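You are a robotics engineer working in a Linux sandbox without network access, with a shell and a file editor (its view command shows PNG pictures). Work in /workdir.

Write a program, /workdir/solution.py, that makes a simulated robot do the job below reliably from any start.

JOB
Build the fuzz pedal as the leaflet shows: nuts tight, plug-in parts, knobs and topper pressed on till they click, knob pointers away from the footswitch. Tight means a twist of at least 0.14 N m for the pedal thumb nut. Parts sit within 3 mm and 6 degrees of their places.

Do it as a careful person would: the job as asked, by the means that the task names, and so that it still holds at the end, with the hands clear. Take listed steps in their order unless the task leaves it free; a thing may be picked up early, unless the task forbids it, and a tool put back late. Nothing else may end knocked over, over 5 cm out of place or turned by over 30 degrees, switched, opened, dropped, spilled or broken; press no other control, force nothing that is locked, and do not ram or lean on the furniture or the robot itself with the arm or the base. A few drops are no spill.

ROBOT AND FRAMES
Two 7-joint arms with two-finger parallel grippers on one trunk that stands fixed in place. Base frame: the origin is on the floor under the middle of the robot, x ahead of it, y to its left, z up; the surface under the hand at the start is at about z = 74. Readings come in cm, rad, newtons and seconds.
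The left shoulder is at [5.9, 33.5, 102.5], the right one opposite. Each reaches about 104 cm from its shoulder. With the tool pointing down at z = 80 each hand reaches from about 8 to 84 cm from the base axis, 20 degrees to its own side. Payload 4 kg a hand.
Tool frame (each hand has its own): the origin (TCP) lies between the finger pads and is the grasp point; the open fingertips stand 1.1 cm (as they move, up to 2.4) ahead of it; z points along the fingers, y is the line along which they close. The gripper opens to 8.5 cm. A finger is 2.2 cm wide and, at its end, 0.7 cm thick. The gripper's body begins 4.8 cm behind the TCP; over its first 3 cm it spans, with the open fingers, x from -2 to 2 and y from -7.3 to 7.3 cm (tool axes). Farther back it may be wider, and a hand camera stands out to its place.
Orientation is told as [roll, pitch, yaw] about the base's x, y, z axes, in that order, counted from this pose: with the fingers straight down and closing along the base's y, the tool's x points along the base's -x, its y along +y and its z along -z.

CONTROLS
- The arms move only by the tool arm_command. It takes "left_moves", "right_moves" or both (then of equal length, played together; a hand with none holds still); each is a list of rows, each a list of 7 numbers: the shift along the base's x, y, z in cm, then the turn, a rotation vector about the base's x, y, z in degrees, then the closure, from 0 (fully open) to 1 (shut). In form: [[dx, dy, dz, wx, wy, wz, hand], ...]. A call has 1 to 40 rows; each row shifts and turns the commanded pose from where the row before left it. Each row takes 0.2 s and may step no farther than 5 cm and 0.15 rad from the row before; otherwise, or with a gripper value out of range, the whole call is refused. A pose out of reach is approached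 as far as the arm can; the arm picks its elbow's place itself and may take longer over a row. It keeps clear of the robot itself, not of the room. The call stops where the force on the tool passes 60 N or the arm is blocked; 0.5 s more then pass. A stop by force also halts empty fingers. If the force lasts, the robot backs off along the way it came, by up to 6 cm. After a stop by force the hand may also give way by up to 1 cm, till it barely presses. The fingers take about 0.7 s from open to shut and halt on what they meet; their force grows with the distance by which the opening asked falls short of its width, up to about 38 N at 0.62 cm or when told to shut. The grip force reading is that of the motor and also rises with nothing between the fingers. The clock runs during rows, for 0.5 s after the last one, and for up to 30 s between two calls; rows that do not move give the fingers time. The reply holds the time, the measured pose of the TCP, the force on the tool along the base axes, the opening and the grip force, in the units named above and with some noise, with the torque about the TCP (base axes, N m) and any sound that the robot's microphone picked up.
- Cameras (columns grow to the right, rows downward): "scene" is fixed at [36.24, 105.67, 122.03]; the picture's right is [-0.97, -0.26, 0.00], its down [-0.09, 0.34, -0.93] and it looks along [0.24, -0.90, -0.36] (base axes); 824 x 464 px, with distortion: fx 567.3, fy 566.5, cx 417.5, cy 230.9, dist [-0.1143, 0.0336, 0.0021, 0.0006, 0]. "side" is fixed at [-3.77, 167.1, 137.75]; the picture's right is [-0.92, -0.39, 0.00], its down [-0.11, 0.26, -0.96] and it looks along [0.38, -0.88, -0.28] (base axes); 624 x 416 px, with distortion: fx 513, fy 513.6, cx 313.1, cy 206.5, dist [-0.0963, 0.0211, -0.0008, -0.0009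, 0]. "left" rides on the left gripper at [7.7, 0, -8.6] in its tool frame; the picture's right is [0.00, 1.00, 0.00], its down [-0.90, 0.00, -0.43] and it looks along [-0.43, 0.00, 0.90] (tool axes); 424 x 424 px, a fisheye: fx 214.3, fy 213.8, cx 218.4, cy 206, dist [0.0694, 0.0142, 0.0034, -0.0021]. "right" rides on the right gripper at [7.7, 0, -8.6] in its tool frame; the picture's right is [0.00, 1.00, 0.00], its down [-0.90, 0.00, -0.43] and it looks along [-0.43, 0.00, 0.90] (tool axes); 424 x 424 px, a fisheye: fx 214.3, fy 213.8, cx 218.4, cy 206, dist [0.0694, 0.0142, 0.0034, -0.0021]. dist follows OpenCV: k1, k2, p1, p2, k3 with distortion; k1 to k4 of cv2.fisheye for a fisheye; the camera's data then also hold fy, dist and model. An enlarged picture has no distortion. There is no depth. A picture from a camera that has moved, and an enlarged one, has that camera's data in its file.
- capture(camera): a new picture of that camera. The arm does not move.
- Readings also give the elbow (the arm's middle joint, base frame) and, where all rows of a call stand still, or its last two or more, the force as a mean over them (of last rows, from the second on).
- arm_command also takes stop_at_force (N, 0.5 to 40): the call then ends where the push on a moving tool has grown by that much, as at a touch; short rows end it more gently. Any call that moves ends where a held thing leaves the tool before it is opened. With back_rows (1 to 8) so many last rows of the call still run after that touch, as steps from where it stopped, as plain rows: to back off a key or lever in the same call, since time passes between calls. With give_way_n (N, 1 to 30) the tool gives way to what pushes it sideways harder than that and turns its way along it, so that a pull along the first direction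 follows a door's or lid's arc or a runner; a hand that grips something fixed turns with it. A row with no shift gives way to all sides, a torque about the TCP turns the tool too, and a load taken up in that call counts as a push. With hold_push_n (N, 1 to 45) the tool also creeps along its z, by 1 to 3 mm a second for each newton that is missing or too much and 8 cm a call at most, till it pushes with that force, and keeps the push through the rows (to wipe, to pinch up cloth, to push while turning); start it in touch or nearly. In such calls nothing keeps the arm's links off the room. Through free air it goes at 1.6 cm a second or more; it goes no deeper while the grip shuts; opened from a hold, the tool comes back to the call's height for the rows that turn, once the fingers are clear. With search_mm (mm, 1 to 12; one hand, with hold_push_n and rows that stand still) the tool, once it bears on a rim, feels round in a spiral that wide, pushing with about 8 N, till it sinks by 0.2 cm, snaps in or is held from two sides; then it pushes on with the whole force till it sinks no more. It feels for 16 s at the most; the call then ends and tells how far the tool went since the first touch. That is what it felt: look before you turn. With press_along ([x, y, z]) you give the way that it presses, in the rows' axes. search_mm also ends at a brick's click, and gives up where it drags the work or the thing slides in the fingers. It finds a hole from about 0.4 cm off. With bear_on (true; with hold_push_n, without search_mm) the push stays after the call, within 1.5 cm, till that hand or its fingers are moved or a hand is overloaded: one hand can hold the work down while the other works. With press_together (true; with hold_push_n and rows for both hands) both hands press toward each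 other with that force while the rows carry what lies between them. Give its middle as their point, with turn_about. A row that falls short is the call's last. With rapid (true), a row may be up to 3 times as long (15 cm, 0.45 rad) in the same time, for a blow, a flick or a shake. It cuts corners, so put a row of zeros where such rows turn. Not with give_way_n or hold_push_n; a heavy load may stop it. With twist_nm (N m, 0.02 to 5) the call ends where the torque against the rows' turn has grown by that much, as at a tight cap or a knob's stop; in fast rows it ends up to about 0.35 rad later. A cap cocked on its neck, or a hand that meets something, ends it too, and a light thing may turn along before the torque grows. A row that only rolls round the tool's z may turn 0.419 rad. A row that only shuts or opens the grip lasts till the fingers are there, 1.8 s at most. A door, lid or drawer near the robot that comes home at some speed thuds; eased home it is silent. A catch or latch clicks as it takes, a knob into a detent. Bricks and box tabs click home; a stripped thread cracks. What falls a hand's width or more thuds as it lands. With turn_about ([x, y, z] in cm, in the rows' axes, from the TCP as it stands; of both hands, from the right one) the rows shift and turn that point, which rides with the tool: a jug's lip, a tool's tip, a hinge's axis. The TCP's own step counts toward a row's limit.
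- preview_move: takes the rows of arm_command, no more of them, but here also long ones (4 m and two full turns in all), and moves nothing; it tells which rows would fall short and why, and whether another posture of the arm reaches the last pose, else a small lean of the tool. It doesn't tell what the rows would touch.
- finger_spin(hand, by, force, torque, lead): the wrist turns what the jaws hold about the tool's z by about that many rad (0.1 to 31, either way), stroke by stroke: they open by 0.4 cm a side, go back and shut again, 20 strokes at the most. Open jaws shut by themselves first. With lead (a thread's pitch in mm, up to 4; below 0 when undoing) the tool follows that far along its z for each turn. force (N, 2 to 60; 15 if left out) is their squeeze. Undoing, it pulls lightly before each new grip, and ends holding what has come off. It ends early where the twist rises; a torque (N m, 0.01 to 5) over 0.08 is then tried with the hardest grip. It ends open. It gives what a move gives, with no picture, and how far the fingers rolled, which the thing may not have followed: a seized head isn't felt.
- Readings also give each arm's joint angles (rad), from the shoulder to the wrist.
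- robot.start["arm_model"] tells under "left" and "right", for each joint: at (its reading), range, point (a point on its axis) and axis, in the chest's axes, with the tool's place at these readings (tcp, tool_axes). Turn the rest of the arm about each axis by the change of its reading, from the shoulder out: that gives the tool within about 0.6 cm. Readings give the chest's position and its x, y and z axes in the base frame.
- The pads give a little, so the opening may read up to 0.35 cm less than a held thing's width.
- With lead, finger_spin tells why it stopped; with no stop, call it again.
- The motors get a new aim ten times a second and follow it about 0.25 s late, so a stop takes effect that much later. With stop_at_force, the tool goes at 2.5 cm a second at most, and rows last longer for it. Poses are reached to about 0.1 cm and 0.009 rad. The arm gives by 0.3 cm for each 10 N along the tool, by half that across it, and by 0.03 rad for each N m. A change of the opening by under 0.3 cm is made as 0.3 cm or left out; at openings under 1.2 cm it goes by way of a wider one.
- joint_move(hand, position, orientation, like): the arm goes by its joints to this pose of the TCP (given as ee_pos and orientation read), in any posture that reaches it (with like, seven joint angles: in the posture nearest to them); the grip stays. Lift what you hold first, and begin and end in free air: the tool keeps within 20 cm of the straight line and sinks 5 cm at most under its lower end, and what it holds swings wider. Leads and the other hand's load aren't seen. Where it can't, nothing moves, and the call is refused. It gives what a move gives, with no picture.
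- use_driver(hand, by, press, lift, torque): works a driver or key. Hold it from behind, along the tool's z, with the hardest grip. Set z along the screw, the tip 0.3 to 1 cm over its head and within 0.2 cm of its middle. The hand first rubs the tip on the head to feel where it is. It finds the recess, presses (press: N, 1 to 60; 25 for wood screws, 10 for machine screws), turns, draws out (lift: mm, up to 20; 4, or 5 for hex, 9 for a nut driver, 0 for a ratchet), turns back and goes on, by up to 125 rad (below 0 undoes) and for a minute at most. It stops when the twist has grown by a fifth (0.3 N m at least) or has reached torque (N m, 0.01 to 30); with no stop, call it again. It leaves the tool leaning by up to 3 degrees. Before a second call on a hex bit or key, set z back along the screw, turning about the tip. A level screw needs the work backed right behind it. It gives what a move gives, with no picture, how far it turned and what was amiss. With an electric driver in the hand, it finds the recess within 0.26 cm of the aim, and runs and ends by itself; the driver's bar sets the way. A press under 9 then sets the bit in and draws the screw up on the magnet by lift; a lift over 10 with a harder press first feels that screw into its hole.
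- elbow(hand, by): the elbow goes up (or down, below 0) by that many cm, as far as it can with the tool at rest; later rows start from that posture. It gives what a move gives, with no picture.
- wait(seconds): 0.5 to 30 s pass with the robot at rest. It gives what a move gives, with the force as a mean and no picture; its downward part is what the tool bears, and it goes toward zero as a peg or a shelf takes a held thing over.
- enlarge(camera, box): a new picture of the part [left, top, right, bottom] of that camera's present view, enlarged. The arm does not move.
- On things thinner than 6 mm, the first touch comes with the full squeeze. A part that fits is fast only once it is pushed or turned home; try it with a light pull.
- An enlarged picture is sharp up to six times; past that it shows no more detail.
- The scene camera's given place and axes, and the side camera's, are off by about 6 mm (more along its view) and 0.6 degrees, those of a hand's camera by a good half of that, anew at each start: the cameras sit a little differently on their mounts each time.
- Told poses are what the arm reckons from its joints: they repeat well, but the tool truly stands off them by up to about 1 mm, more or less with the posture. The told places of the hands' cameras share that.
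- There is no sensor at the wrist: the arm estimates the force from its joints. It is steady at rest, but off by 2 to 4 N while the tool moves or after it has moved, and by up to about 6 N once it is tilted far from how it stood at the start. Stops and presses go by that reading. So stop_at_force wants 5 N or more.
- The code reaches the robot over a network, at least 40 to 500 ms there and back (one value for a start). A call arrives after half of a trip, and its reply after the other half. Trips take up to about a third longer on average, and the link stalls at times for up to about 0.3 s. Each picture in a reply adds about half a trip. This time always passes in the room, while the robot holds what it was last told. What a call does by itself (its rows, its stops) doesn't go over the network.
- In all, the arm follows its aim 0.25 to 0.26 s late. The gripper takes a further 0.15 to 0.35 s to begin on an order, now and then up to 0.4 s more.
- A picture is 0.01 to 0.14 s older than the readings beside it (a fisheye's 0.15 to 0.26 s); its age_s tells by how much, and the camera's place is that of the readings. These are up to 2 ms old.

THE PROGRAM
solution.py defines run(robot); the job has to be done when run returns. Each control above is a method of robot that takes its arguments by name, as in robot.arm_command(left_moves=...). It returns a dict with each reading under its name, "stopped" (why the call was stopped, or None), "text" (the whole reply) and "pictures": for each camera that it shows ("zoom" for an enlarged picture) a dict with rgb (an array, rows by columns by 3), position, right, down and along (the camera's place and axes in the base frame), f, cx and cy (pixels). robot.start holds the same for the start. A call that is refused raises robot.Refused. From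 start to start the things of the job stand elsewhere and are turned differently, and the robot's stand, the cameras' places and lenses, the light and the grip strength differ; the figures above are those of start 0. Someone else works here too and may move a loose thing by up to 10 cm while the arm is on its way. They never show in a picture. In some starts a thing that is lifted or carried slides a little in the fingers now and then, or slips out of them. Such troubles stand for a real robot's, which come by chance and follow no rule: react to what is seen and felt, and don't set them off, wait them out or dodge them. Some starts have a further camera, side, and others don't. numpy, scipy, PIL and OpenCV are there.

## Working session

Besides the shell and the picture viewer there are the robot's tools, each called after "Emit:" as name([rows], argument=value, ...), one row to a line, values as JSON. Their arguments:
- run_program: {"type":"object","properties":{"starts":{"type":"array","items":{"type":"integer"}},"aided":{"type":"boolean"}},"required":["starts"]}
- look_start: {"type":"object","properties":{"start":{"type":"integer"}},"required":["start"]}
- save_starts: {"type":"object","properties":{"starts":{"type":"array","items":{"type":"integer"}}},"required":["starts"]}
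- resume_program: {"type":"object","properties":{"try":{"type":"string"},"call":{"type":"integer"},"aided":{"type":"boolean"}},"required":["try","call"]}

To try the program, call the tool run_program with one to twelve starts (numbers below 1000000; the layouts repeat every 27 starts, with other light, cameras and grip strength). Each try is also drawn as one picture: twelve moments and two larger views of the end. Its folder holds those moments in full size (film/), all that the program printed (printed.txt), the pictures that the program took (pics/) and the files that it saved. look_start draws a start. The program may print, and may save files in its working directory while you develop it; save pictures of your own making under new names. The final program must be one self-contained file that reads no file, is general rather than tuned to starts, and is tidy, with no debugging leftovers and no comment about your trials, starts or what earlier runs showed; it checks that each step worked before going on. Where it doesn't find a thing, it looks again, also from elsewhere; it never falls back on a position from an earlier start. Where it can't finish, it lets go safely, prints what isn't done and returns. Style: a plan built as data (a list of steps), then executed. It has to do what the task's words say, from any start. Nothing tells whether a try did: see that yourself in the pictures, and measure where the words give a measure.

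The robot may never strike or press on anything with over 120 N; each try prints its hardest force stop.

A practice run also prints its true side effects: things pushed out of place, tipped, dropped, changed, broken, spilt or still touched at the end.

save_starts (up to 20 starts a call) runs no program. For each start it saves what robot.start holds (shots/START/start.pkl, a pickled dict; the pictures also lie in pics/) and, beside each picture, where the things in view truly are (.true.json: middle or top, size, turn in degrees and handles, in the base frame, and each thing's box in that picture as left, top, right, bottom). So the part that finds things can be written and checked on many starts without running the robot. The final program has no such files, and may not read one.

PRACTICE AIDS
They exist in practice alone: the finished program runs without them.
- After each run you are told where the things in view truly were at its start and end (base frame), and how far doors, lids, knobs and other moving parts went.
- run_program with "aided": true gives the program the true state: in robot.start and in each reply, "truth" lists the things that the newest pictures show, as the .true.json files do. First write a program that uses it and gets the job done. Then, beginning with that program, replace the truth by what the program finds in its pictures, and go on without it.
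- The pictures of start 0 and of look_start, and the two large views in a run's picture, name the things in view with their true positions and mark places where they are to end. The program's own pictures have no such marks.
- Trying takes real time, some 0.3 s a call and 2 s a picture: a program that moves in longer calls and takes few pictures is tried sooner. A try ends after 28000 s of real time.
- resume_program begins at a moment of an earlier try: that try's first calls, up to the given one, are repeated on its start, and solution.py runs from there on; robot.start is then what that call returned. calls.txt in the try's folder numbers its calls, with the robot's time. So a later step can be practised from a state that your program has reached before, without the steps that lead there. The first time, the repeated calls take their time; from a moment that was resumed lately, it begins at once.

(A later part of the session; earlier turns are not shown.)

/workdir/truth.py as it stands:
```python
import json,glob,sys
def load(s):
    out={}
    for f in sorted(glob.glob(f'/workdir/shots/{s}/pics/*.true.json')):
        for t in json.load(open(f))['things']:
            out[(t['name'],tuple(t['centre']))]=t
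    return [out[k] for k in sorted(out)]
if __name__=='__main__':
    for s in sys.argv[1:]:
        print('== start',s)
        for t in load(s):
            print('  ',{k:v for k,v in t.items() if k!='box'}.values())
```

```bash
cd /workdir && grep -A75 '== step 6' runs/024_start10/dev.txt | cut -c1-170 | tail -62 | head -70; grep -A130 '== step 6' runs/024_start10/dev.txt | cut -c1-170 | tail -55 | head -30
```

```text
  326 t642 set_opening<let_go l [58.97 22.67 77.74] F [-1.2  0.1  3.2] w 3.0  
  327 t643 let_go<set_down l [58.97 22.72 80.29] F [0.  0.7 0.7] w 3.0  
  328 t649 travel<pictures l [52.07 31.29 85.89] F [-0.9 -2.   1.5] w 3.0  
  330 t652 travel<pictures l [49.73 18.94 85.89] F [ 0.  -2.1 -0.4] w 3.0  
  332 t655 travel<pictures l [59.69 23.4  85.92] F [-0.6 -0.5  0. ] w 3.0  
  329 rec [59.  23.5] module 0.86 t87; 8.1s
PICK module [59.004 23.337 75.683] t90 l c5.1 91/-55>0/35 (0.30,-0.30) w2.20 -> [73.15  -7.541 78.762] t0
  334 t669 travel<hover l [58.89 25.34 81.51] F [ 1.3 -0.1  2.1] w 3.28  
  335 fit confirm module 0.89 n120 d [-0.024 -0.136  0.   ] r [ 0.  -0.  -0.6] at [58.981 23.201 75.683]
  336 t671 steady<take_hold l [58.89 25.19 79.68] F [0.9 0.  1.8] w 3.28  
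  337 t673 steady<take_hold l [58.96 25.25 79.67] F [ 0.9 -1.7  0.8] w 3.28  
  338 t675 descend<take_hold l [58.98 25.25 77.48] F [ 2.1 -1.7  2.6] w 3.28  
  339 t676 set_opening<take_hold l [58.97 25.25 77.5 ] F [ 2.2 -1.7  3. ] w 2.21 T[59.0,23.1,75.7]^90 
  340 t678 pick_up<_rpick l [58.91 25.22 80.  ] F [ 1.1 -1.5  1. ] w 2.21 T[58.9,23.1,78.2]^90 
  341 t686 travel<sight_seat l [69.19 -7.74 86.08] F [ 0.4 -1.7  3.7] w 2.21 T[71.0,-7.7,83.9]^0 
  342 t687 travel<sight_seat l [69.19 -7.73 86.09] F [ 0.4 -1.7  3.7] w 2.21 T[71.0,-7.7,83.9]^0 
  344 fit sight_pedal S:circuit board 0.87 n758 d [0.009 0.022 0.062] r [ 0.  -0.  -0.1] at [72.56  -7.52  76.213]
  345 fit look_at_load module 0.71 n40 d [ 0.016 -0.001 -0.063] r [ 0.   0.4 -0. ] at [ 0.324 -0.001  2.658]
  345 fit look_at_load module 0.55 n42 d [-0.008 -0.    -0.004] r [ 0.  0. -0.] at [ 0.3   -0.     2.716]
  346 t690 line_up<press l [71.47 -7.66 86.03] F [-0.2 -0.2  1.4] w 2.21 T[73.2,-7.6,83.9]^1 
  347 t692 descend<line_up l [71.45 -7.64 82.49] F [-0.4 -1.8  1.4] w 2.21 T[73.2,-7.6,80.3]^0 
  348 t694 steady<line_up l [71.48 -7.67 81.68] F [-0.9 -1.8  1.5] w 2.21 T[73.2,-7.6,79.5]^0 
  349 t696 steady<line_up l [71.39 -7.52 81.7 ] F [-1.1 -1.5  2. ] w 2.21 T[73.2,-7.5,79.5]^0 
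  350 t697 descend<press l [71.4  -7.64 81.29] F [ 0.1 -0.5  1.9] w 2.21 T[73.2,-7.6,79.1]^1 stopped in row 2 (left hand): FORCE
  351 t698 push_home<press l [71.4  -7.64 81.27] F [-1.9  1.2  8.5] w 2.21 T[73.2,-7.6,79.1]^0 
  352 t700 push_home<press l [71.4  -7.65 81.24] F [-3.8  2.3 11.9] w 2.21 T[73.2,-7.6,79.1]^0 
  353 t702 push_home<press l [71.38 -7.65 81.24] F [-5.8  3.1 16. ] w 2.21 T[73.2,-7.6,79.1]^0 
  354 t706 wiggle<press l [71.39 -7.61 81.26] F [-1.6 -0.9  5.5] w 2.21 T[73.2,-7.6,79.1]^0 
  355 t707 push_home<press l [71.39 -7.61 81.25] F [-3.6  0.1  8.9] w 2.21 T[73.2,-7.6,79.1]^0 
  356 t709 push_home<press l [71.37 -7.61 81.24] F [-2.6 -0.1 11.7] w 2.21 T[73.2,-7.6,79.1]^0 
  357 t711 push_home<press l [71.37 -7.62 81.23] F [-5.   1.4 16.3] w 2.21 T[73.2,-7.6,79.1]^1 
  358 t714 wiggle<press l [71.32 -7.63 81.24] F [-0.1 -1.7  5.7] w 2.21 T[73.1,-7.6,79.1]^0 
  359 t716 push_home<press l [71.35 -7.62 81.23] F [-1.7 -0.5  9.3] w 2.21 T[73.1,-7.6,79.1]^0 
  360 t718 push_home<press l [71.34 -7.61 81.21] F [-1.1 -0.7 11.9] w 2.21 T[73.2,-7.6,79.1]^1 
  361 t719 push_home<press l [71.36 -7.63 81.2 ] F [-3.6  0.7 16.5] w 2.21 T[73.2,-7.6,79.1]^1 
  362 t723 wiggle<press l [71.27 -7.61 81.24] F [ 0.5 -2.6  4.9] w 2.21 T[73.1,-7.6,79.1]^0 
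  363 t725 push_home<press l [71.26 -7.6  81.23] F [-1.3 -1.8  9.7] w 2.21 T[73.1,-7.6,79.1]^1 
  364 t727 push_home<press l [71.26 -7.6  81.22] F [-2.7 -1.  12.3] w 2.21 T[73.1,-7.6,79.1]^1 
  365 t728 push_home<press l [71.26 -7.58 81.16] F [-2.7  0.7 16. ] w 2.21 T[73.1,-7.6,79.0]^1 
  366 t730 push_home<press l [71.27 -7.58 81.14] F [-3.6  0.6 20.2] w 2.21 T[73.1,-7.6,79.0]^1 
  367 t732 push_home<press l [71.31 -7.6  81.12] F [-4.9  1.8 22.9] w 2.21 T[73.1,-7.6,79.0]^1 
  368 t733 push_home<press l [71.32 -7.61 81.1 ] F [-4.7  2.5 27.4] w 2.21 T[73.2,-7.6,79.0]^2 
  369 t735 push_home<press l [71.37 -7.61 80.51] F [-3.7  2.8 30. ] w 2.21 T[73.2,-7.6,78.6]^0 heard: snap
  370 t736 set_opening<let_go l [71.45 -7.71 80.12] F [-0.7 -0.6 24.8] w 2.69  
  371 t738 let_go<press l [71.03 -7.18 80.28] F [-0.8 -0.7  1.7] w 2.96  stopped in row 3 (left hand): the held thing left the tool; the commanded pose is now the measure
  372 t740 look_at_seat<check_seated l [71.03 -7.17 82.77] F [-0.8 -1.8  0.8] w 2.96  
  373 fit look_at_seat module 0.21 n120 d [ 0.007  0.075 -0.002] r [-0.  -0.   0.1] at [73.166 -7.446 78.822]
!! Trying to press the module: the module does not sit in its seat.
  374 t745 travel<pictures l [ 46.02  45.52 100.47] F [-0.5  0.   0.3] w 2.96  
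  375 t748 travel<pictures r [63.5  -4.41 89.11] F [-0.2  1.5  0.3] w 2.12  
  377 t750 travel<pictures r [ 68.21 -16.57  89.12] F [-0.8  3.3  2. ] w 2.12  
  379 t753 travel<pictures r [74.25 -7.33 89.13] F [0.1 1.6 0. ] w 2.12  
  376 rec [73.2 -7.5] module 0.78 t3; 11.9s
PICK module [72.77  -7.446 78.83 ] t0 l c5.0 1/35>90/-55 (0.30,-0.30) w2.20 -> [59.    23.5   75.833] t90
  381 t774 travel<hover r [ 45.99 -45.48 100.52] F [ 0.5  1.4 -1.1] w 2.12  
  382 t779 travel<hover l [71.02 -7.47 84.86] F [-1.9 -2.9  0.4] w 3.28  
  383 fit confirm module 0.62 n68 d [-0.036  0.014  0.   ] r [ 0.  -0.  -0.5] at [72.734 -7.431 78.83 ]
  384 t781 steady<take_hold l [70.96 -7.46 83.14] F [ 0.  -1.8  1.7] w 3.28  
  385 t783 descend<take_hold l [70.98 -7.47 80.86] F [-0.8 -1.5  2.1] w 3.28  
  386 t784 set_opening<take_hold l [70.98 -7.47 80.89] F [-0.7 -1.5  2.1] w 2.21 T[72.7,-7.4,78.6]^0 
  387 t786 pick_up<_rpick l [70.97 -7.44 83.37] F [ 0.7 -1.6 -0.7] w 2.21 T[72.7,-7.4,81.1]^0 
  388 t792 travel<set_down l [59.2  25.48 82.58] F [-0.9  1.2 18.4] w 2.21 T[59.2,23.2,81.9]^136 heard: pop
  389 fit look_at_load module 0.20 n40 d [-0.069  0.    -0.046] r [ 0.   0.7 -0. ] at [0.194 0.    2.647]
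  389 fit look_at_load module 0.05 n40 d [-0.001  0.    -0.001] r [ 0.  0. -0.] at [0.262 0.    2.692]
  389 fit look_at_load module 0.68 n60 d [-0.007  0.    -0.006] r [ 0.   0.3 -0. ] at [0.196 0.    2.207]
  390 t793 set_down<fetch l [58.88 24.99 78.38] F [-1.7 -2.2 11. ] w 0.67  
  391 t794 descend<set_down l [58.89 25.03 78.36] F [ 1.1 -1.   1.7] w 0.67  stopped in row 3 (left hand): FORCE
  392 t796 set_opening<let_go l [58.88 25.1  78.38] F [ 0.3 -0.8  2.1] w 1.41  
  393 t797 let_go<set_down l [58.89 25.04 80.75] F [ 0.3 -0.7 -1.4] w 1.41  
  394 t804 travel<pictures l [51.98 31.26 85.87] F [ 1.2 -0.6  1.2] w 1.41  
  396 t807 travel<pictures l [49.65 18.9  85.83] F [-0.8 -1.7  0.4] w 1.41  
  398 t810 travel<pictures l [59.58 23.42 85.86] F [-0.5 -0.2  1.5] w 1.41  
  395 rec [59.  23.5]  0.0s
!! Trying to press the module: the module did not stay where it was set down.
  400 t813 travel<pictures l [51.97 31.27 85.86] F [-0.6 -0.9 -0.7] w 1.41  
  402 t816 travel<pictures l [49.68 18.91 85.88] F [-0.6 -0.6  1.3] w 1.41  
  404 t818 travel<pictures l [59.66 23.43 85.84] F [-0.7 -1.6  0.5] w 1.41  
  401 rec [59.  23.5]  0.0s
  406 t821 travel<photograph l [51.7  41.17 96.86] F [-0.2 -0.3  0.7] w 1.41  
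  408 t824 travel<photograph l [72.64 41.44 96.87] F [-1.1 -0.5  0.8] w 1.41  
  410 t827 travel<photograph l [72.7  21.89 96.83] F [-2.1  0.  -0.2] w 1.41  
  412 t830 travel<photograph l [51.83 22.31 96.89] F [-0.8 -2.   0.6] w 1.41  
  414 t833 travel<photograph l [52.51  2.89 96.86] F [-1.6  0.  -0.4] w 1.41  
  416 t836 travel<photograph l [73.15  2.28 96.82] F [-0.9 -0.9  2.1] w 1.41  
  418 t841 travel<photograph l [ 46.    45.59 100.46] F [-1.4 -1.8  1.3] w 1.41  
  419 t842 travel<photograph r [ 52.14 -41.17  97.39] F [-0.2  1.1 -0.2] w 2.12  
  421 t845 travel<photograph r [ 73.09 -41.52  97.44] F [-0.2  0.2  1. ] w 2.12  
  423 t848 travel<photograph r [ 73.16 -21.96  97.4 ] F [-0.3  1.7 -0.7] w 2.12  
  425 t851 travel<photograph r [ 52.3  -22.37  97.45] F [-0.2  2.6  0.5] w 2.12  
  427 t859 travel<pictures r [69.48  0.28 86.46] F [-0.5  2.6 -0.6] w 2.12  
  429 t862 travel<pictures r [ 74.61 -11.76  86.49] F [ 0.6  1.6 -1.5] w 2.12  
  431 t865 travel<pictures r [81.13 -1.86 86.07] F [-1.6  3.3 -1.3] w 2.12  
```

```bash
cd /workdir; grep -E 'push_home|wiggle|descend<press|let_go<press|set_opening<let_go' runs/024_start6/dev.txt | awk '$1>=482 && $1<=510' | cut -c1-150
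```

```text
  482 t948 descend<press r [ 71.12 -12.45  81.05] F [-0.8 -2.   1.6] w 2.2 T[73.1,-12.5,79.1]^0 stopped in row 2 (right hand): FORCE
  483 t950 push_home<press r [ 71.12 -12.45  81.02] F [-3.2 -2.5  9.3] w 2.2 T[73.1,-12.4,79.1]^0 
  484 t951 push_home<press r [ 71.14 -12.44  81.  ] F [-3.3 -2.6 11.6] w 2.2 T[73.2,-12.4,79.1]^1 
  485 t953 push_home<press r [ 71.11 -12.44  80.93] F [-3.9 -3.2 16.3] w 2.2 T[73.1,-12.4,79.0]^1 
  486 t957 wiggle<press r [ 71.04 -12.52  80.98] F [-2.3 -2.2  5.6] w 2.2 T[73.0,-12.5,79.0]^1 
  487 t958 push_home<press r [ 71.04 -12.52  80.97] F [-2.7 -2.4  9. ] w 2.2 T[73.1,-12.5,79.0]^1 
  488 t960 push_home<press r [ 71.06 -12.51  80.96] F [-3.8 -2.7 11.5] w 2.2 T[73.1,-12.5,79.0]^1 
  489 t961 push_home<press r [ 71.07 -12.5   80.93] F [-4.5 -3.2 16.4] w 2.2 T[73.1,-12.5,79.0]^1 
  490 t965 wiggle<press r [ 71.03 -12.51  80.96] F [ 0.  -0.9  7. ] w 2.2 T[73.0,-12.5,79.0]^1 
  491 t967 push_home<press r [ 71.02 -12.51  80.96] F [-1.3 -1.3  9.7] w 2.2 T[73.0,-12.5,79.0]^1 
  492 t968 push_home<press r [ 71.03 -12.51  80.95] F [-2.2 -1.8 12.2] w 2.2 T[73.0,-12.5,79.0]^1 
  493 t970 push_home<press r [ 71.03 -12.5   80.93] F [-2.4 -1.9 15.6] w 2.2 T[73.1,-12.5,79.0]^1 
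  494 t974 wiggle<press r [ 71.   -12.51  80.95] F [ 2.1 -0.5  6. ] w 2.2 T[73.0,-12.5,79.0]^1 
  495 t975 push_home<press r [ 70.99 -12.51  80.94] F [ 0.2 -1.1 10.2] w 2.2 T[73.0,-12.5,79.0]^1 
  496 t977 push_home<press r [ 70.98 -12.52  80.95] F [ 0.6 -1.2 11.8] w 2.2 T[73.0,-12.5,79.0]^2 
  497 t978 push_home<press r [ 70.98 -12.52  80.93] F [-1.5 -1.9 15.8] w 2.2 T[73.0,-12.5,79.0]^2 
  498 t982 wiggle<press r [ 70.86 -12.52  80.92] F [ 1.7 -1.7  6.9] w 2.2 T[72.9,-12.5,79.0]^6 
  499 t984 push_home<press r [ 70.85 -12.52  80.91] F [ 0.9 -2.   8.4] w 2.2 T[72.9,-12.5,79.0]^6 
  500 t985 push_home<press r [ 70.85 -12.52  80.9 ] F [-1.1 -2.6 11.7] w 2.2 T[72.9,-12.5,79.0]^6 
  501 t987 push_home<press r [ 70.84 -12.54  80.84] F [-2.1 -3.3 16.5] w 2.2 T[73.0,-12.5,79.0]^6 
  502 t988 push_home<press r [ 70.84 -12.49  80.67] F [-4.1 -3.6 20.1] w 2.2 T[73.0,-12.5,78.8]^7 
  503 t990 push_home<press r [ 70.8  -12.49  80.53] F [-4.5 -3.3 22.9] w 2.2 T[73.0,-12.5,78.8]^11 
  504 t991 push_home<press r [ 70.81 -12.48  80.52] F [-7.  -3.9 28.8] w 2.2 T[73.0,-12.5,78.8]^11 
  505 t993 push_home<press r [ 70.81 -12.48  80.5 ] F [-7.4 -4.  32.3] w 2.2 T[73.0,-12.4,78.8]^11 
  506 t994 push_home<press r [ 70.83 -12.48  80.48] F [-11.2  -4.3  38.9] w 2.2 T[73.0,-12.4,78.8]^11 
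  507 t996 push_home<press r [ 71.19 -12.44  80.07] F [-8.4 -4.4 44. ] w 2.2 T[73.2,-12.4,78.6]^0 heard: snap
  508 t998 set_opening<let_go r [ 71.37 -12.48  79.91] F [-3.9 -1.3 41. ] w 3.12 T[73.1,-12.4,78.6]^0 
  509 t999 let_go<press r [ 71.33 -12.47  80.05] F [-1.6 -1.   1.4] w 2.56  stopped in row 2 (right hand): the held thing left the tool; the commanded
```

```bash
cd /workdir && grep -A40 '== step 8' runs/024_start2/dev.txt | cut -c1-170; cat fv.py
```

```text
== step 8 press the transistor
PICK transistor [60.503 15.709 75.49 ] t79 l c6.9 -152/-40>30/39 (0.60,0.00) w0.95 -> [73.06  -6.677 78.77 ] t0
  336 t684 travel<hover l [59.47 15.15 81.75] F [-1.2  0.9 -0.2] w 1.92  
  337 fit confirm transistor 0.51 n139 d [ 0.107 -0.026 -0.   ] r [-0.   0.   3.6] at [60.61  15.683 75.49 ]
  338 t687 steady<take_hold l [59.64 14.94 79.93] F [-0.2  2.   0.8] w 1.92  
  339 t689 steady<take_hold l [59.66 15.08 80.02] F [-1.7  1.6  0.3] w 1.92  
  340 t690 descend<take_hold l [59.67 15.07 77.71] F [-0.9  0.9 -0.8] w 1.92  
  341 t692 set_opening<take_hold l [59.66 15.07 77.72] F [-0.8  0.8 -0.9] w 0.91 T[60.8,15.8,75.6]^90 
  342 t693 pick_up<_rpick l [59.6  15.07 80.32] F [-2.  -0.5 -2.2] w 0.91 T[60.8,15.8,78.2]^90 
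  343 t702 travel<sight_seat l [69.41 -9.   87.93] F [-1.7  2.3 -2.3] w 0.91 T[71.0,-8.1,86.2]^10 
  344 t704 travel<sight_seat l [69.38 -9.01 85.56] F [-1.9  1.3 -1.6] w 0.91 T[71.0,-8.1,83.8]^10 
  346 fit sight_pedal S:circuit board 0.78 n740 d [ 0.072 -0.045  0.014] r [-0.  -0.  -0.2] at [72.513 -2.524 76.223]
  347 fit look_at_load transistor 0.58 n67 d [-0.024  0.007 -0.045] r [ 0.1 -3.9  0.1] at [0.551 0.007 2.388]
  347 fit look_at_load transistor 0.53 n83 d [-0.063 -0.002 -0.043] r [ 0. -0.  0.] at [ 0.512 -0.002  2.39 ]
  347 fit look_at_load transistor 0.62 n67 d [-0.02   0.009 -0.012] r [ 0.  -0.1  0. ] at [0.491 0.009 2.417]
  348 t707 line_up<press l [71.13 -8.05 85.38] F [-2.1  0.6 -2.9] w 0.91 T[73.0,-7.0,84.0]^1 
  349 t710 descend<line_up l [71.23 -8.02 81.68] F [-0.4  1.9 -0.4] w 0.91 T[73.0,-7.0,80.3]^1 
  350 t712 steady<line_up l [71.22 -8.05 80.92] F [-1.   1.2 -0.6] w 0.91 T[73.0,-7.0,79.5]^1 
  351 t714 steady<line_up l [71.23 -7.83 80.94] F [-0.9  1.1 -1. ] w 0.91 T[73.0,-6.8,79.5]^1 
  352 t715 steady<line_up l [71.26 -7.82 80.92] F [-0.7  1.8  0.4] w 0.91 T[73.1,-6.8,79.5]^1 
  353 t716 descend<press l [71.25 -7.98 80.42] F [-0.6  3.   4.8] w 0.91 T[73.1,-7.0,79.0]^1 
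  354 t718 push_home<press l [71.25 -7.99 80.4 ] F [-2.3  3.9  9.1] w 0.91 T[73.1,-7.0,79.0]^1 
  355 t720 push_home<press l [71.27 -8.   80.39] F [-3.5  4.4 12.4] w 0.91 T[73.1,-7.0,79.0]^1 
  356 t722 push_home<press l [71.26 -7.99 80.37] F [-3.1  4.  16.2] w 0.91 T[73.1,-7.0,79.0]^0 
  357 t726 wiggle<press l [71.15 -7.99 80.4 ] F [-1.5  1.8  6.7] w 0.91 T[73.0,-7.0,79.0]^1 
  358 t727 push_home<press l [71.16 -7.99 80.39] F [-2.1  2.2  9. ] w 0.91 T[73.0,-7.0,79.0]^1 
  359 t729 push_home<press l [71.16 -8.   80.37] F [-1.7  2.7 12.1] w 0.91 T[73.0,-7.0,79.0]^0 
  360 t731 push_home<press l [71.16 -8.   80.35] F [-1.8  2.3 16.4] w 0.91 T[73.0,-7.0,79.0]^1 
  361 t735 wiggle<press l [71.06 -7.95 80.39] F [-1.3  1.4  6.4] w 0.91 T[72.9,-6.9,79.0]^1 
  362 t736 push_home<press l [71.05 -7.96 80.38] F [-0.8  2.1  9.4] w 0.91 T[72.9,-6.9,79.0]^1 
  363 t738 push_home<press l [71.03 -7.96 80.37] F [-0.4  1.4 11.6] w 0.91 T[72.9,-6.9,79.0]^1 
  364 t740 push_home<press l [71.04 -7.98 80.35] F [-1.7  2.3 16.1] w 0.91 T[72.9,-6.9,79.0]^1 
  365 t744 wiggle<press l [71.   -7.88 80.39] F [-2.2  2.2  5.7] w 0.91 T[72.8,-6.8,79.0]^1 
  366 t746 push_home<press l [71.01 -7.9  80.38] F [-3.1  2.6  9.1] w 0.91 T[72.8,-6.8,79.0]^1 
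  367 t748 push_home<press l [71.   -7.9  80.36] F [-1.4  2.  12.2] w 0.91 T[72.8,-6.8,79.0]^1 
  368 t749 push_home<press l [70.99 -7.9  80.34] F [-1.3  1.3 15.4] w 0.91 T[72.8,-6.9,79.0]^0 
  369 t753 wiggle<press l [70.79 -7.83 80.36] F [-2.8  0.5  5.9] w 0.91 T[72.6,-6.8,79.0]^0 
  370 t755 push_home<press l [70.79 -7.82 80.34] F [-1.3  0.   9.1] w 0.91 T[72.6,-6.8,79.0]^0 
  371 t757 push_home<press l [70.79 -7.83 80.33] F [-2.4  0.7 12.7] w 0.91 T[72.6,-6.8,79.0]^0 
  372 t758 push_home<press l [70.83 -7.84 80.31] F [-3.4  1.1 16. ] w 0.91 T[72.7,-6.8,79.0]^0 
!! Trying to press the transistor: the transistor does not find its way in.
"""python3 fv.py rundir n1 n2 ...: draws the logged fits on their views"""
from dv import *
import sys
d='runs/'+sys.argv[1];ns=[int(a) for a in sys.argv[2:]]
F=loadall(d+'/fits.pkl');ims=[]
for r in iviews(d):
    if r['n'] in ns:
        v=mk(r);fs=[f for f in F if v.n in f['n']];items=[]
        if fs:
            f=fs[-1];sh=SIGHTS[KIND[f['shape'][2:]]] if f['shape'].startswith('S:') else TIPS[KIND[f['shape'][2:]]] if f['shape'].startswith('T:') else KIND[f['shape']].shape
            items=[(sh,v.tool@f['T'] if f['tool'] else f['T'])]
        ims.append(label(draw(v,items,1.5),f'{v.n} {v.tag}'))
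tile(ims,'pics/a.png',min(3,len(ims)),1)
```

```bash
cd /workdir && ls runs/024_start2 runs/024_start2/film | head -60; cat runs/024_start2/printed.txt | tail; grep -A32 '== step 17' runs/024_start2/dev.txt | cut -c1-170 | tail -22; grep -E 'push_home|wiggle|descend<press|let_go<press|set_opening<let_go' runs/024_start2/dev.txt | awk '$1>=620 && $1<=635' | cut -c1-150
```

```text
runs/024_start2:
calls.txt
dev.txt
film
film.png
fits.pkl
log.pkl
pics
printed.txt
solution.py
start.pkl
state1.pkl
state10.pkl
state11.pkl
state12.pkl
state18.pkl
state19.pkl
state2.pkl
state3.pkl
state4.pkl
state5.pkl
state6.pkl
state7.pkl
state8.pkl
state9.pkl
stateS138.pkl
stateS193.pkl
views.pkl

runs/024_start2/film:
00_0s.png
01_35s.png
02_92s.png
03_136s.png
04_204s.png
05_296s.png
06_457s.png
07_636s.png
08_786s.png
09_932s.png
10_1148s.png
11_1333s.png
Trying to lay the spacer: the spacer is no longer where it was.
Trying to press the transistor: the transistor does not find its way in.
Trying to press the black knob: the black knob does not find its way in.
TIME CAP
  501 t1030 sight_seat<line_up r [59.32 -2.51 86.83] F [ 4.2 -1.6  3. ] w 2.47  
  502 fit sight_seat T:topper 0.68 n466 d [-0.029 -0.06  -0.084] r [ 0. -0. -0.] at [66.688 -2.498 76.195]
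  503 fit look_at_load topper 0.57 n123 d [ 0.027  0.015 -0.104] r [0.  0.2 0. ] at [-0.782  0.015  2.12 ]
  503 fit look_at_load topper 0.60 n125 d [-0.023  0.006 -0.003] r [-0. -0. -0.] at [-0.832  0.006  2.222]
  504 t1032 line_up<press r [66.33 -2.52 86.8 ] F [ 2.2 -0.7  2.1] w 2.47  
  505 t1034 steady<line_up r [66.3  -2.45 85.48] F [3.2 0.  3.4] w 2.47  
  506 t1036 descend<press r [66.32 -2.44 84.91] F [2.6 1.  3.1] w 2.47  stopped in row 3 (right hand): FORCE
  507 t1037 push_home<press r [66.27 -2.47 84.38] F [ 2.2 -0.4  7.1] w 2.47  
  508 t1039 push_home<press r [66.3  -2.42 84.37] F [ 1.2 -0.7 11.9] w 2.47  
  509 t1041 push_home<press r [66.36 -2.42 84.37] F [-0.5 -1.  15.6] w 2.47  
  510 t1043 push_home<press r [66.37 -2.43 84.35] F [ 0.4 -0.8 19.5] w 2.47  
  511 t1044 push_home<press r [66.39 -2.42 84.03] F [ 1.8 -0.5 20.8] w 2.47  
  512 t1046 push_home<press r [66.31 -2.42 83.21] F [ 0.1 -1.7 26.7] w 2.31  heard: snap
  513 t1048 set_opening<let_go r [66.25 -2.49 83.23] F [3.6 0.3 3.7] w 3.04  
  514 t1050 let_go<press r [65.99 -2.65 83.81] F [ 2.7 -0.6  2.9] w 3.04  
  515 t1051 look_at_seat<check_seated r [65.97 -2.61 86.36] F [ 3.6 -0.2  2.3] w 3.04  
  516 fit look_at_seat topper 0.60 n143 d [-0.061 -0.046  0.02 ] r [ 0.  0. -0.] at [66.656 -2.484 81.999]
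   T pedal base [72.5, -2.5, 78.3] -90.0 0
STATE 18 call 516 real 1915 cpu 119
== step 18 press the black knob
PICK black knob [ 87.923 -24.439  75.013] t93 r c0.7 2/25>-60/25 (-0.15,0.45) w2.12 -> [ 63.    -26.     76.263] t93
  517 t1060 travel<hover r [ 87.14 -24.47  80.87] F [2.7 0.1 2.2] w 3.04  
  621 t1263 descend<press l [76.02  1.08 84.5 ] F [ 0.2  0.3 -0.7] w 2.08  stopped in row 3 (left hand): FORCE
  622 t1265 push_home<press l [75.99  1.08 83.68] F [-2.2  2.4  7.6] w 2.08  
  623 t1267 push_home<press l [76.    1.08 83.67] F [-4.8  3.5 12.1] w 2.08  
  624 t1268 push_home<press l [75.99  1.08 83.66] F [-5.9  3.5 16.5] w 2.08  
  625 t1270 push_home<press l [76.    1.07 83.65] F [-7.3  4.1 19.7] w 2.08  
  626 t1272 push_home<press l [76.    1.06 83.63] F [-7.9  3.9 23.5] w 2.08  
  627 t1274 push_home<press l [76.05  1.03 83.4 ] F [-6.5  4.2 26. ] w 2.03  
  628 t1275 push_home<press l [76.02  1.05 83.3 ] F [-10.9   5.6  32.5] w 2.03  heard: snap
  629 t1278 set_opening<let_go l [76.    1.08 83.31] F [0.  1.2 0.4] w 2.73  
  630 t1279 let_go<press l [75.89  1.15 83.09] F [ 2.1 -0.8  3.5] w 2.76  
```

```bash
cd /workdir && grep -E 'rec .*black|STOCK' runs/024_start4/dev.txt | cut -c1-170; python3 truth.py 4 | cut -c1-150; echo; grep -A22 '== step 19' runs/024_start6/dev.txt | grep -E 'PICK|fit|rec|!!' | cut -c1-170;  grep -E 'rec .*teal' runs/024_start6/dev.txt | cut -c1-170; echo; grep -E '^(PICK|STOCK|!!|==)| rec ' runs/024_start11/dev.txt | awk '/step 6/{f=1} f' | cut -c1-170 | head -50
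```

```text
  87 rec [83.8 -1.4] black knob 0.88 t0; 1.2s
STOCK call 138 lacking []
  450 rec [83.8 -1.4] black knob 0.82 t1; 1.4s
STOCK call 454 lacking []
  478 rec [83.8 -1.4] black knob 0.84 t0; 1.3s
STOCK call 482 lacking []
  506 rec [83.8 -1.5] black knob 0.87 t0; 1.5s
STOCK call 510 lacking []
== start 4
   dict_values(['block battery', [76.7, -28.6, 75.9], [4.8, 2.6, 1.7], -98.0, 0, [75.1, 76.8]])
   dict_values(['board spacer', [59.1, 30.6, 75.7], [1.4, 1.4, 1.2], 175.0, 0, [75.1, 76.3]])
   dict_values(['board spacer', [62.6, 15.2, 75.7], [1.4, 1.4, 1.2], 50.0, 0, [75.1, 76.3]])
   dict_values(['board spacer', [63.2, 35.8, 75.7], [1.4, 1.4, 1.2], 135.0, 0, [75.1, 76.3]])
   dict_values(['board spacer', [63.7, 48.7, 74.6], [1.4, 1.4, 1.2], -109.0, 0, [74.0, 75.2]])
   dict_values(['clipping module', [51.9, -7.8, 74.7], [2.2, 1.2, 1.8], 89.0, 43, [73.6, 75.8]])
   dict_values(['fuzz circuit board', [74.0, 19.5, 78.3], [12.2, 16.2, 4.7], -90.0, 0, [76.0, 80.7]])
   dict_values(['germanium transistor', [53.0, 6.8, 75.6], [1.0, 1.0, 1.7], -51.0, 90, [75.0, 76.2]])
   dict_values(['germanium transistor', [58.6, -3.3, 75.6], [1.0, 1.0, 1.7], -47.0, 90, [75.0, 76.2]])
   dict_values(['pedal base', [72.5, 2.5, 78.3], [13.0, 17.0, 6.3], -90.0, 0, [75.1, 81.4]])
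   dict_values(['pedal face plate', [74.0, 35.5, 77.3], [13.0, 17.0, 2.8], -90.0, 1, [75.8, 78.8]])
   dict_values(['pedal thumb nut', [53.1, 0.8, 75.7], [2.1, 2.1, 1.2], 44.0, 0, [75.1, 76.3]])
   dict_values(['pedal thumb nut', [57.3, 4.2, 75.7], [2.1, 2.1, 1.2], 7.0, 0, [75.1, 76.3]])
   dict_values(['pedal thumb nut', [57.3, 8.7, 75.7], [2.1, 2.1, 1.2], -144.0, 0, [75.1, 76.3]])
   dict_values(['pedal thumb nut', [63.2, 21.2, 75.7], [2.1, 2.1, 1.2], 35.0, 0, [75.1, 76.3]])
   dict_values(['pedal wall frame', [73.5, -15.0, 77.1], [13.5, 17.0, 4.0], -90.0, 0, [75.1, 79.1]])

PICK teal knob [ 74.238 -49.328  75.01 ] t93 r c0.3 91/-15>30/-15 (0.15,0.45) w2.12 -> [ 59.   -42.    76.26] t93
  691 fit confirm teal knob 0.42 n146 d [ 0.06  -0.019 -0.   ] r [-0.  -0.   1.8] at [ 74.298 -49.347  75.01 ]
  697 fit look_at_load teal knob 0.78 n96 d [-0.064  0.005  0.093] r [-0. -5. -0.] at [0.06  0.005 2.059]
  697 fit look_at_load teal knob 0.43 n96 d [-0.015  0.002 -0.005] r [0. 0. 0.] at [0.109 0.002 1.961]
  703 rec [ 59. -42.] teal knob 0.79 t88; 0.8s
PICK teal knob [ 59.199 -41.893  76.11 ] t93 r c3.8 30/55>71/-38 (-0.15,0.15) w2.12 -> [ 59.    -42.     76.136] t0
  709 fit confirm teal knob 0.35 n124 d [0.026 0.022 0.   ] r [-0.   0.  -0.9] at [ 59.225 -41.871  76.11 ]
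!! Trying to press the teal knob: the teal knob is no longer where it was.
  63 rec [ 74.4 -49. ] teal knob 0.88 t88; 1.4s
  141 rec [ 72.5 -48.5] teal knob 0.36 t35; topper 0.34 t108; 3.6s
  149 rec [ 76.1 -48.8] teal knob 0.36 t72; transistor 0.29 t143; 3.0s
  703 rec [ 59. -42.] teal knob 0.79 t88; 0.8s
  711 rec [ 59.2 -41.9] teal knob 0.81 t88; 0.8s
  719 rec [ 59.2 -41.9] teal knob 0.77 t88; 0.8s
  727 rec [ 59.2 -41.9] teal knob 0.78 t88; 0.8s
  747 rec [ 59. -42.] teal knob 0.86 t0; 1.1s

== step 6 press the module
PICK module [51.002 -6.193 74.632] t0 l c4.9 -30/0>-114/0 (0.90,0.45) w2.24 -> [59.    23.    75.882] t0
  795 rec [59. 23.] module 0.70 t91; 7.0s
PICK module [58.651 22.469 75.682] t90 l c0.3 -27/0>45/0 (0.00,0.30) w2.20 -> [59.    23.    75.832] t90
!! TIME CAP
```

```bash
cd /workdir && grep -E '^(PICK|STOCK|!!|==|STATE)| rec ' runs/024_start11/dev.txt | cut -c1-150 | head -120
```

```text
== step 0 get ready
STATE 1 call 14 real 25 cpu 1
== step 1 lay the spacer
  37 rec [ 60.6 -35.2] red knob 0.97 t0; 1.1s
  43 rec [ 53.1 -11. ] battery 0.73 t23; thumb nut 0.39 t103; 12.5s
  50 rec [62.8  7.1] thumb nut 0.67 t0; topper 0.43 t15; 11.2s
  57 rec [ 75.6 -33. ] black knob 0.92 t0; 1.5s
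  63 rec [60.9 -0.6] thumb nut 0.80 t0; 1.2s
  70 rec [53.4  3.2] thumb nut 0.58 t0; topper 0.38 t9; 8.6s
  77 rec [ 79.9 -30.4] topper 0.71 t0; transistor 0.27 t8; 2.7s
  84 rec [55.6 10.7] spacer 0.66 t0; transistor 0.43 t19; 4.7s
  90 rec [52.2 28.7] spacer 0.59 t89; topper 0.36 t73; 2.8s
  97 rec [ 50.4 -20.4] thumb nut 0.77 t0; 1.2s
  104 rec [67. 45.] spacer 0.53 t162; transistor 0.42 t16; 2.7s
  111 rec [51.2 -5.8] module 0.75 t93; transistor 0.50 t74; 13.3s
  118 rec [56.2  6.5] transistor 0.59 t97; spacer 0.33 t75; 5.3s
  124 rec [55.1 43.9] spacer 0.66 t179; transistor 0.44 t7; 3.5s
  131 rec [61.9 -6.8] transistor 0.62 t89; topper 0.27 t108; 5.4s
  139 rec [52.4 -5.1] module 0.88 t93; red knob 0.47 t89; 12.2s
  146 rec [52.6 27.5] topper 0.35 t103; spacer 0.34 t74; 2.7s
  153 rec [ 84.8 -37.5] transistor 0.35 t29; topper 0.32 t106; 2.0s
  160 rec [84.5 37.8] transistor 0.30 t15; topper 0.30 t103; 2.3s
  166 rec [52.8 30.6] spacer 0.36 t90; topper 0.35 t92; 2.7s
  172 rec [53.7 37.9] topper 0.31 t89; transistor 0.29 t106; 1.9s
  178 rec [55.6  6. ] transistor 0.64 t95; spacer 0.35 t72; 4.3s
  185 rec [ 53.8 -37.9] topper 0.35 t96; transistor 0.35 t21; 1.8s
  191 rec [ 81.  -24.8] topper 0.36 t77; transistor 0.30 t110; 9.6s
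  197 rec [ 90.6 -41.8] topper 0.26 t87; transistor 0.25 t144; 11.3s
  214 rec [88.9 60.6] topper 0.28 t73; transistor 0.26 t44; 2.2s
  220 rec [89.2 62.6] transistor 0.20 t6; topper 0.19 t90; 2.0s
  226 rec [69.9 60.7] topper 0.35 t89; battery 0.27 t90; 8.5s
  232 rec [68.7 62.5] topper 0.32 t88; battery 0.29 t88; 9.4s
  239 rec [ 72.2 -60.6] topper 0.33 t72; transistor 0.29 t33; 8.3s
  246 rec [90.7 60.8] transistor 0.31 t43; topper 0.25 t88; 1.9s
  253 rec [ 57.6 -60.7] topper 0.26 t73; transistor 0.24 t17; 1.8s
  260 rec [56.7 60.6] topper 0.29 t71; transistor 0.22 t17; 2.0s
  267 rec [ 79.7 -60.7] topper 0.34 t106; transistor 0.26 t8; 3.9s
  274 rec [61.1 60.7] topper 0.29 t71; transistor 0.26 t14; 2.1s
  280 rec [71.4 60.5] transistor 0.29 t103; topper 0.29 t90; 9.3s
  287 rec [ 96.7 -60.7] topper 0.31 t74; transistor 0.23 t15; 2.1s
  294 rec [67.5 60.9] topper 0.29 t72; black knob 0.26 t73; 8.1s
  301 rec [ 69.3 -60.7] topper 0.36 t89; transistor 0.31 t14; 8.7s
  307 rec [ 60.7 -60.7] topper 0.31 t72; transistor 0.27 t18; 2.0s
  314 rec [84.1 60.6] topper 0.29 t73; transistor 0.27 t106; 2.1s
STOCK call 318 lacking ['teal knob']
STATE S318 call 318 real 1104 cpu 221
PICK spacer [55.471 10.801 75.692] t0 l c1.7 -60/20>-15/20 (-0.75,0.30) w1.40 -> [79.691  2.483 77.367] t0
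STATE 2 call 337 real 1153 cpu 224
== step 2 lay the spacer
  339 rec [79.6  2.5]  0.0s
  368 rec [52.3 -5. ] module 0.85 t91; topper 0.53 t92; 14.2s
  375 rec [52.5 27.5] topper 0.38 t87; spacer 0.36 t75; 3.9s
  381 rec [55.6  6. ] transistor 0.61 t95; spacer 0.32 t55; 4.8s
  387 rec [84.3 37.8] transistor 0.29 t71; topper 0.27 t2; 2.4s
  394 rec [ 84.7 -37.6] transistor 0.34 t36; topper 0.33 t71; 2.0s
  401 rec [53.8 37.8] transistor 0.30 t107; topper 0.30 t89; 2.4s
  408 rec [ 53.7 -37.9] transistor 0.34 t21; topper 0.31 t94; 2.0s
  415 rec [52.8 30.6] spacer 0.35 t88; topper 0.35 t91; 2.9s
  422 rec [64.8 -8. ] black knob 0.65 t77; transistor 0.37 t36; 4.3s
  429 rec [78.4  3.3] spacer 0.60 t3; transistor 0.48 t5; 5.8s
  436 rec [ 51.7 -21.8] thumb nut 0.73 t0; 1.0s
  442 rec [ 90.6 -41.8] topper 0.28 t86; transistor 0.28 t124; 10.1s
  448 rec [ 48.7 -10.8] topper 0.28 t75; transistor 0.25 t102; 2.3s
  465 rec [89.  60.6] topper 0.32 t87; transistor 0.31 t36; 1.8s
  471 rec [89.3 62.6] topper 0.22 t87; transistor 0.17 t72; 2.1s
  477 rec [70.  60.7] topper 0.34 t89; transistor 0.27 t104; 8.7s
  484 rec [ 72.3 -60.7] topper 0.36 t74; transistor 0.29 t37; 7.9s
  491 rec [68.8 62.5] battery 0.33 t89; topper 0.32 t88; 8.3s
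  497 rec [90.9 60.9] transistor 0.28 t39; topper 0.27 t106; 1.9s
  504 rec [ 79.8 -60.6] topper 0.33 t73; transistor 0.26 t9; 1.9s
  510 rec [ 57.5 -60.7] topper 0.28 t104; transistor 0.26 t10; 1.8s
  516 rec [ 96.8 -60.7] topper 0.28 t73; transistor 0.22 t15; 1.6s
  523 rec [71.6 60.6] topper 0.35 t90; transistor 0.28 t74; 7.9s
  529 rec [56.8 60.6] topper 0.29 t71; transistor 0.25 t104; 1.7s
  535 rec [61.2 60.8] topper 0.29 t70; black knob 0.28 t78; 2.2s
  542 rec [ 65.  -60.6] topper 0.29 t106; battery 0.27 t89; 6.0s
  549 rec [76.  60.7] topper 0.30 t73; transistor 0.27 t110; 7.1s
  556 rec [ 60.6 -60.6] topper 0.30 t72; transistor 0.26 t76; 1.6s
  562 rec [ 84.  -60.7] topper 0.32 t74; transistor 0.24 t19; 1.5s
STOCK call 566 lacking ['teal knob']
STATE S566 call 566 real 1844 cpu 362
PICK spacer [52.143 29.032 74.692] t90 r c5.4 176/-50>-30/40 (0.30,0.00) w1.40 -> [79.709 -7.467 77.427] t180
STATE 3 call 585 real 1914 cpu 365
== step 3 lay the spacer
  587 rec [79.5 -7.5]  0.0s
  617 rec [52.4 -5.1] module 0.69 t1; red knob 0.56 t89; 14.7s
  624 rec [84.8 37.6] topper 0.31 t6; transistor 0.28 t6; 1.8s
  630 rec [55.7  6. ] transistor 0.61 t96; spacer 0.32 t76; 3.7s
  637 rec [ 84.6 -37.8] transistor 0.32 t33; topper 0.32 t106; 1.6s
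  644 rec [53.7 37.9] transistor 0.33 t22; topper 0.31 t94; 1.6s
  651 rec [ 53.6 -37.9] topper 0.32 t90; transistor 0.30 t10; 1.6s
  658 rec [78.4  3.3] spacer 0.64 t177; transistor 0.48 t8; 4.5s
  665 rec [102.5 -26.8] topper 0.24 t73; transistor 0.21 t110; 2.4s
  672 rec [68.5 44.5] spacer 0.62 t176; transistor 0.35 t151; 2.4s
  679 rec [ 54.1 -13.2] battery 0.39 t72; topper 0.34 t45; 6.9s
  685 rec [80.8 -8.2] spacer 0.79 t0; 0.7s
  692 rec [53.6  1.6] thumb nut 0.65 t0; topper 0.32 t86; 6.7s
  699 rec [ 50.3 -22.2] thumb nut 0.35 t48; topper 0.30 t13; 6.3s
  705 rec [ 72.3 -42.2] teal knob 0.94 t0; black knob 0.38 t0; 1.9s
STOCK call 709 lacking []
STATE S709 call 709 real 2276 cpu 432
PICK spacer [67.19  44.936 74.592] t180 l c1.2 120/0>-94/0 (0.00,0.45) w1.40 -> [65.659  2.462 77.374] t180
STATE 4 call 734 real 2408 cpu 437
== step 4 lay the spacer
PICK spacer [54.873 43.817 74.592] t180 l c1.5 105/10>-60/10 (-0.75,0.45) w1.40 -> [65.695 -7.545 77.383] t180
STATE 5 call 756 real 2522 cpu 444
== step 5 lay the circuit board
PICK circuit board [74.142 14.383 74.903] t0 l c1.0 0/10>0/10 (0.00,0.15) w1.80 -> [72.61  -2.487 76.252] t0
STATE 6 call 780 real 2641 cpu 446
== step 6 press the module
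PICK module [51.002 -6.193 74.632] t0 l c4.9 -30/0>-114/0 (0.90,0.45) w2.24 -> [59.    23.    75.882] t0
  795 rec [59. 23.] module 0.70 t91; 7.0s
PICK module [58.651 22.469 75.682] t90 l c0.3 -27/0>45/0 (0.00,0.30) w2.20 -> [59.    23.    75.832] t90
!! TIME CAP
```

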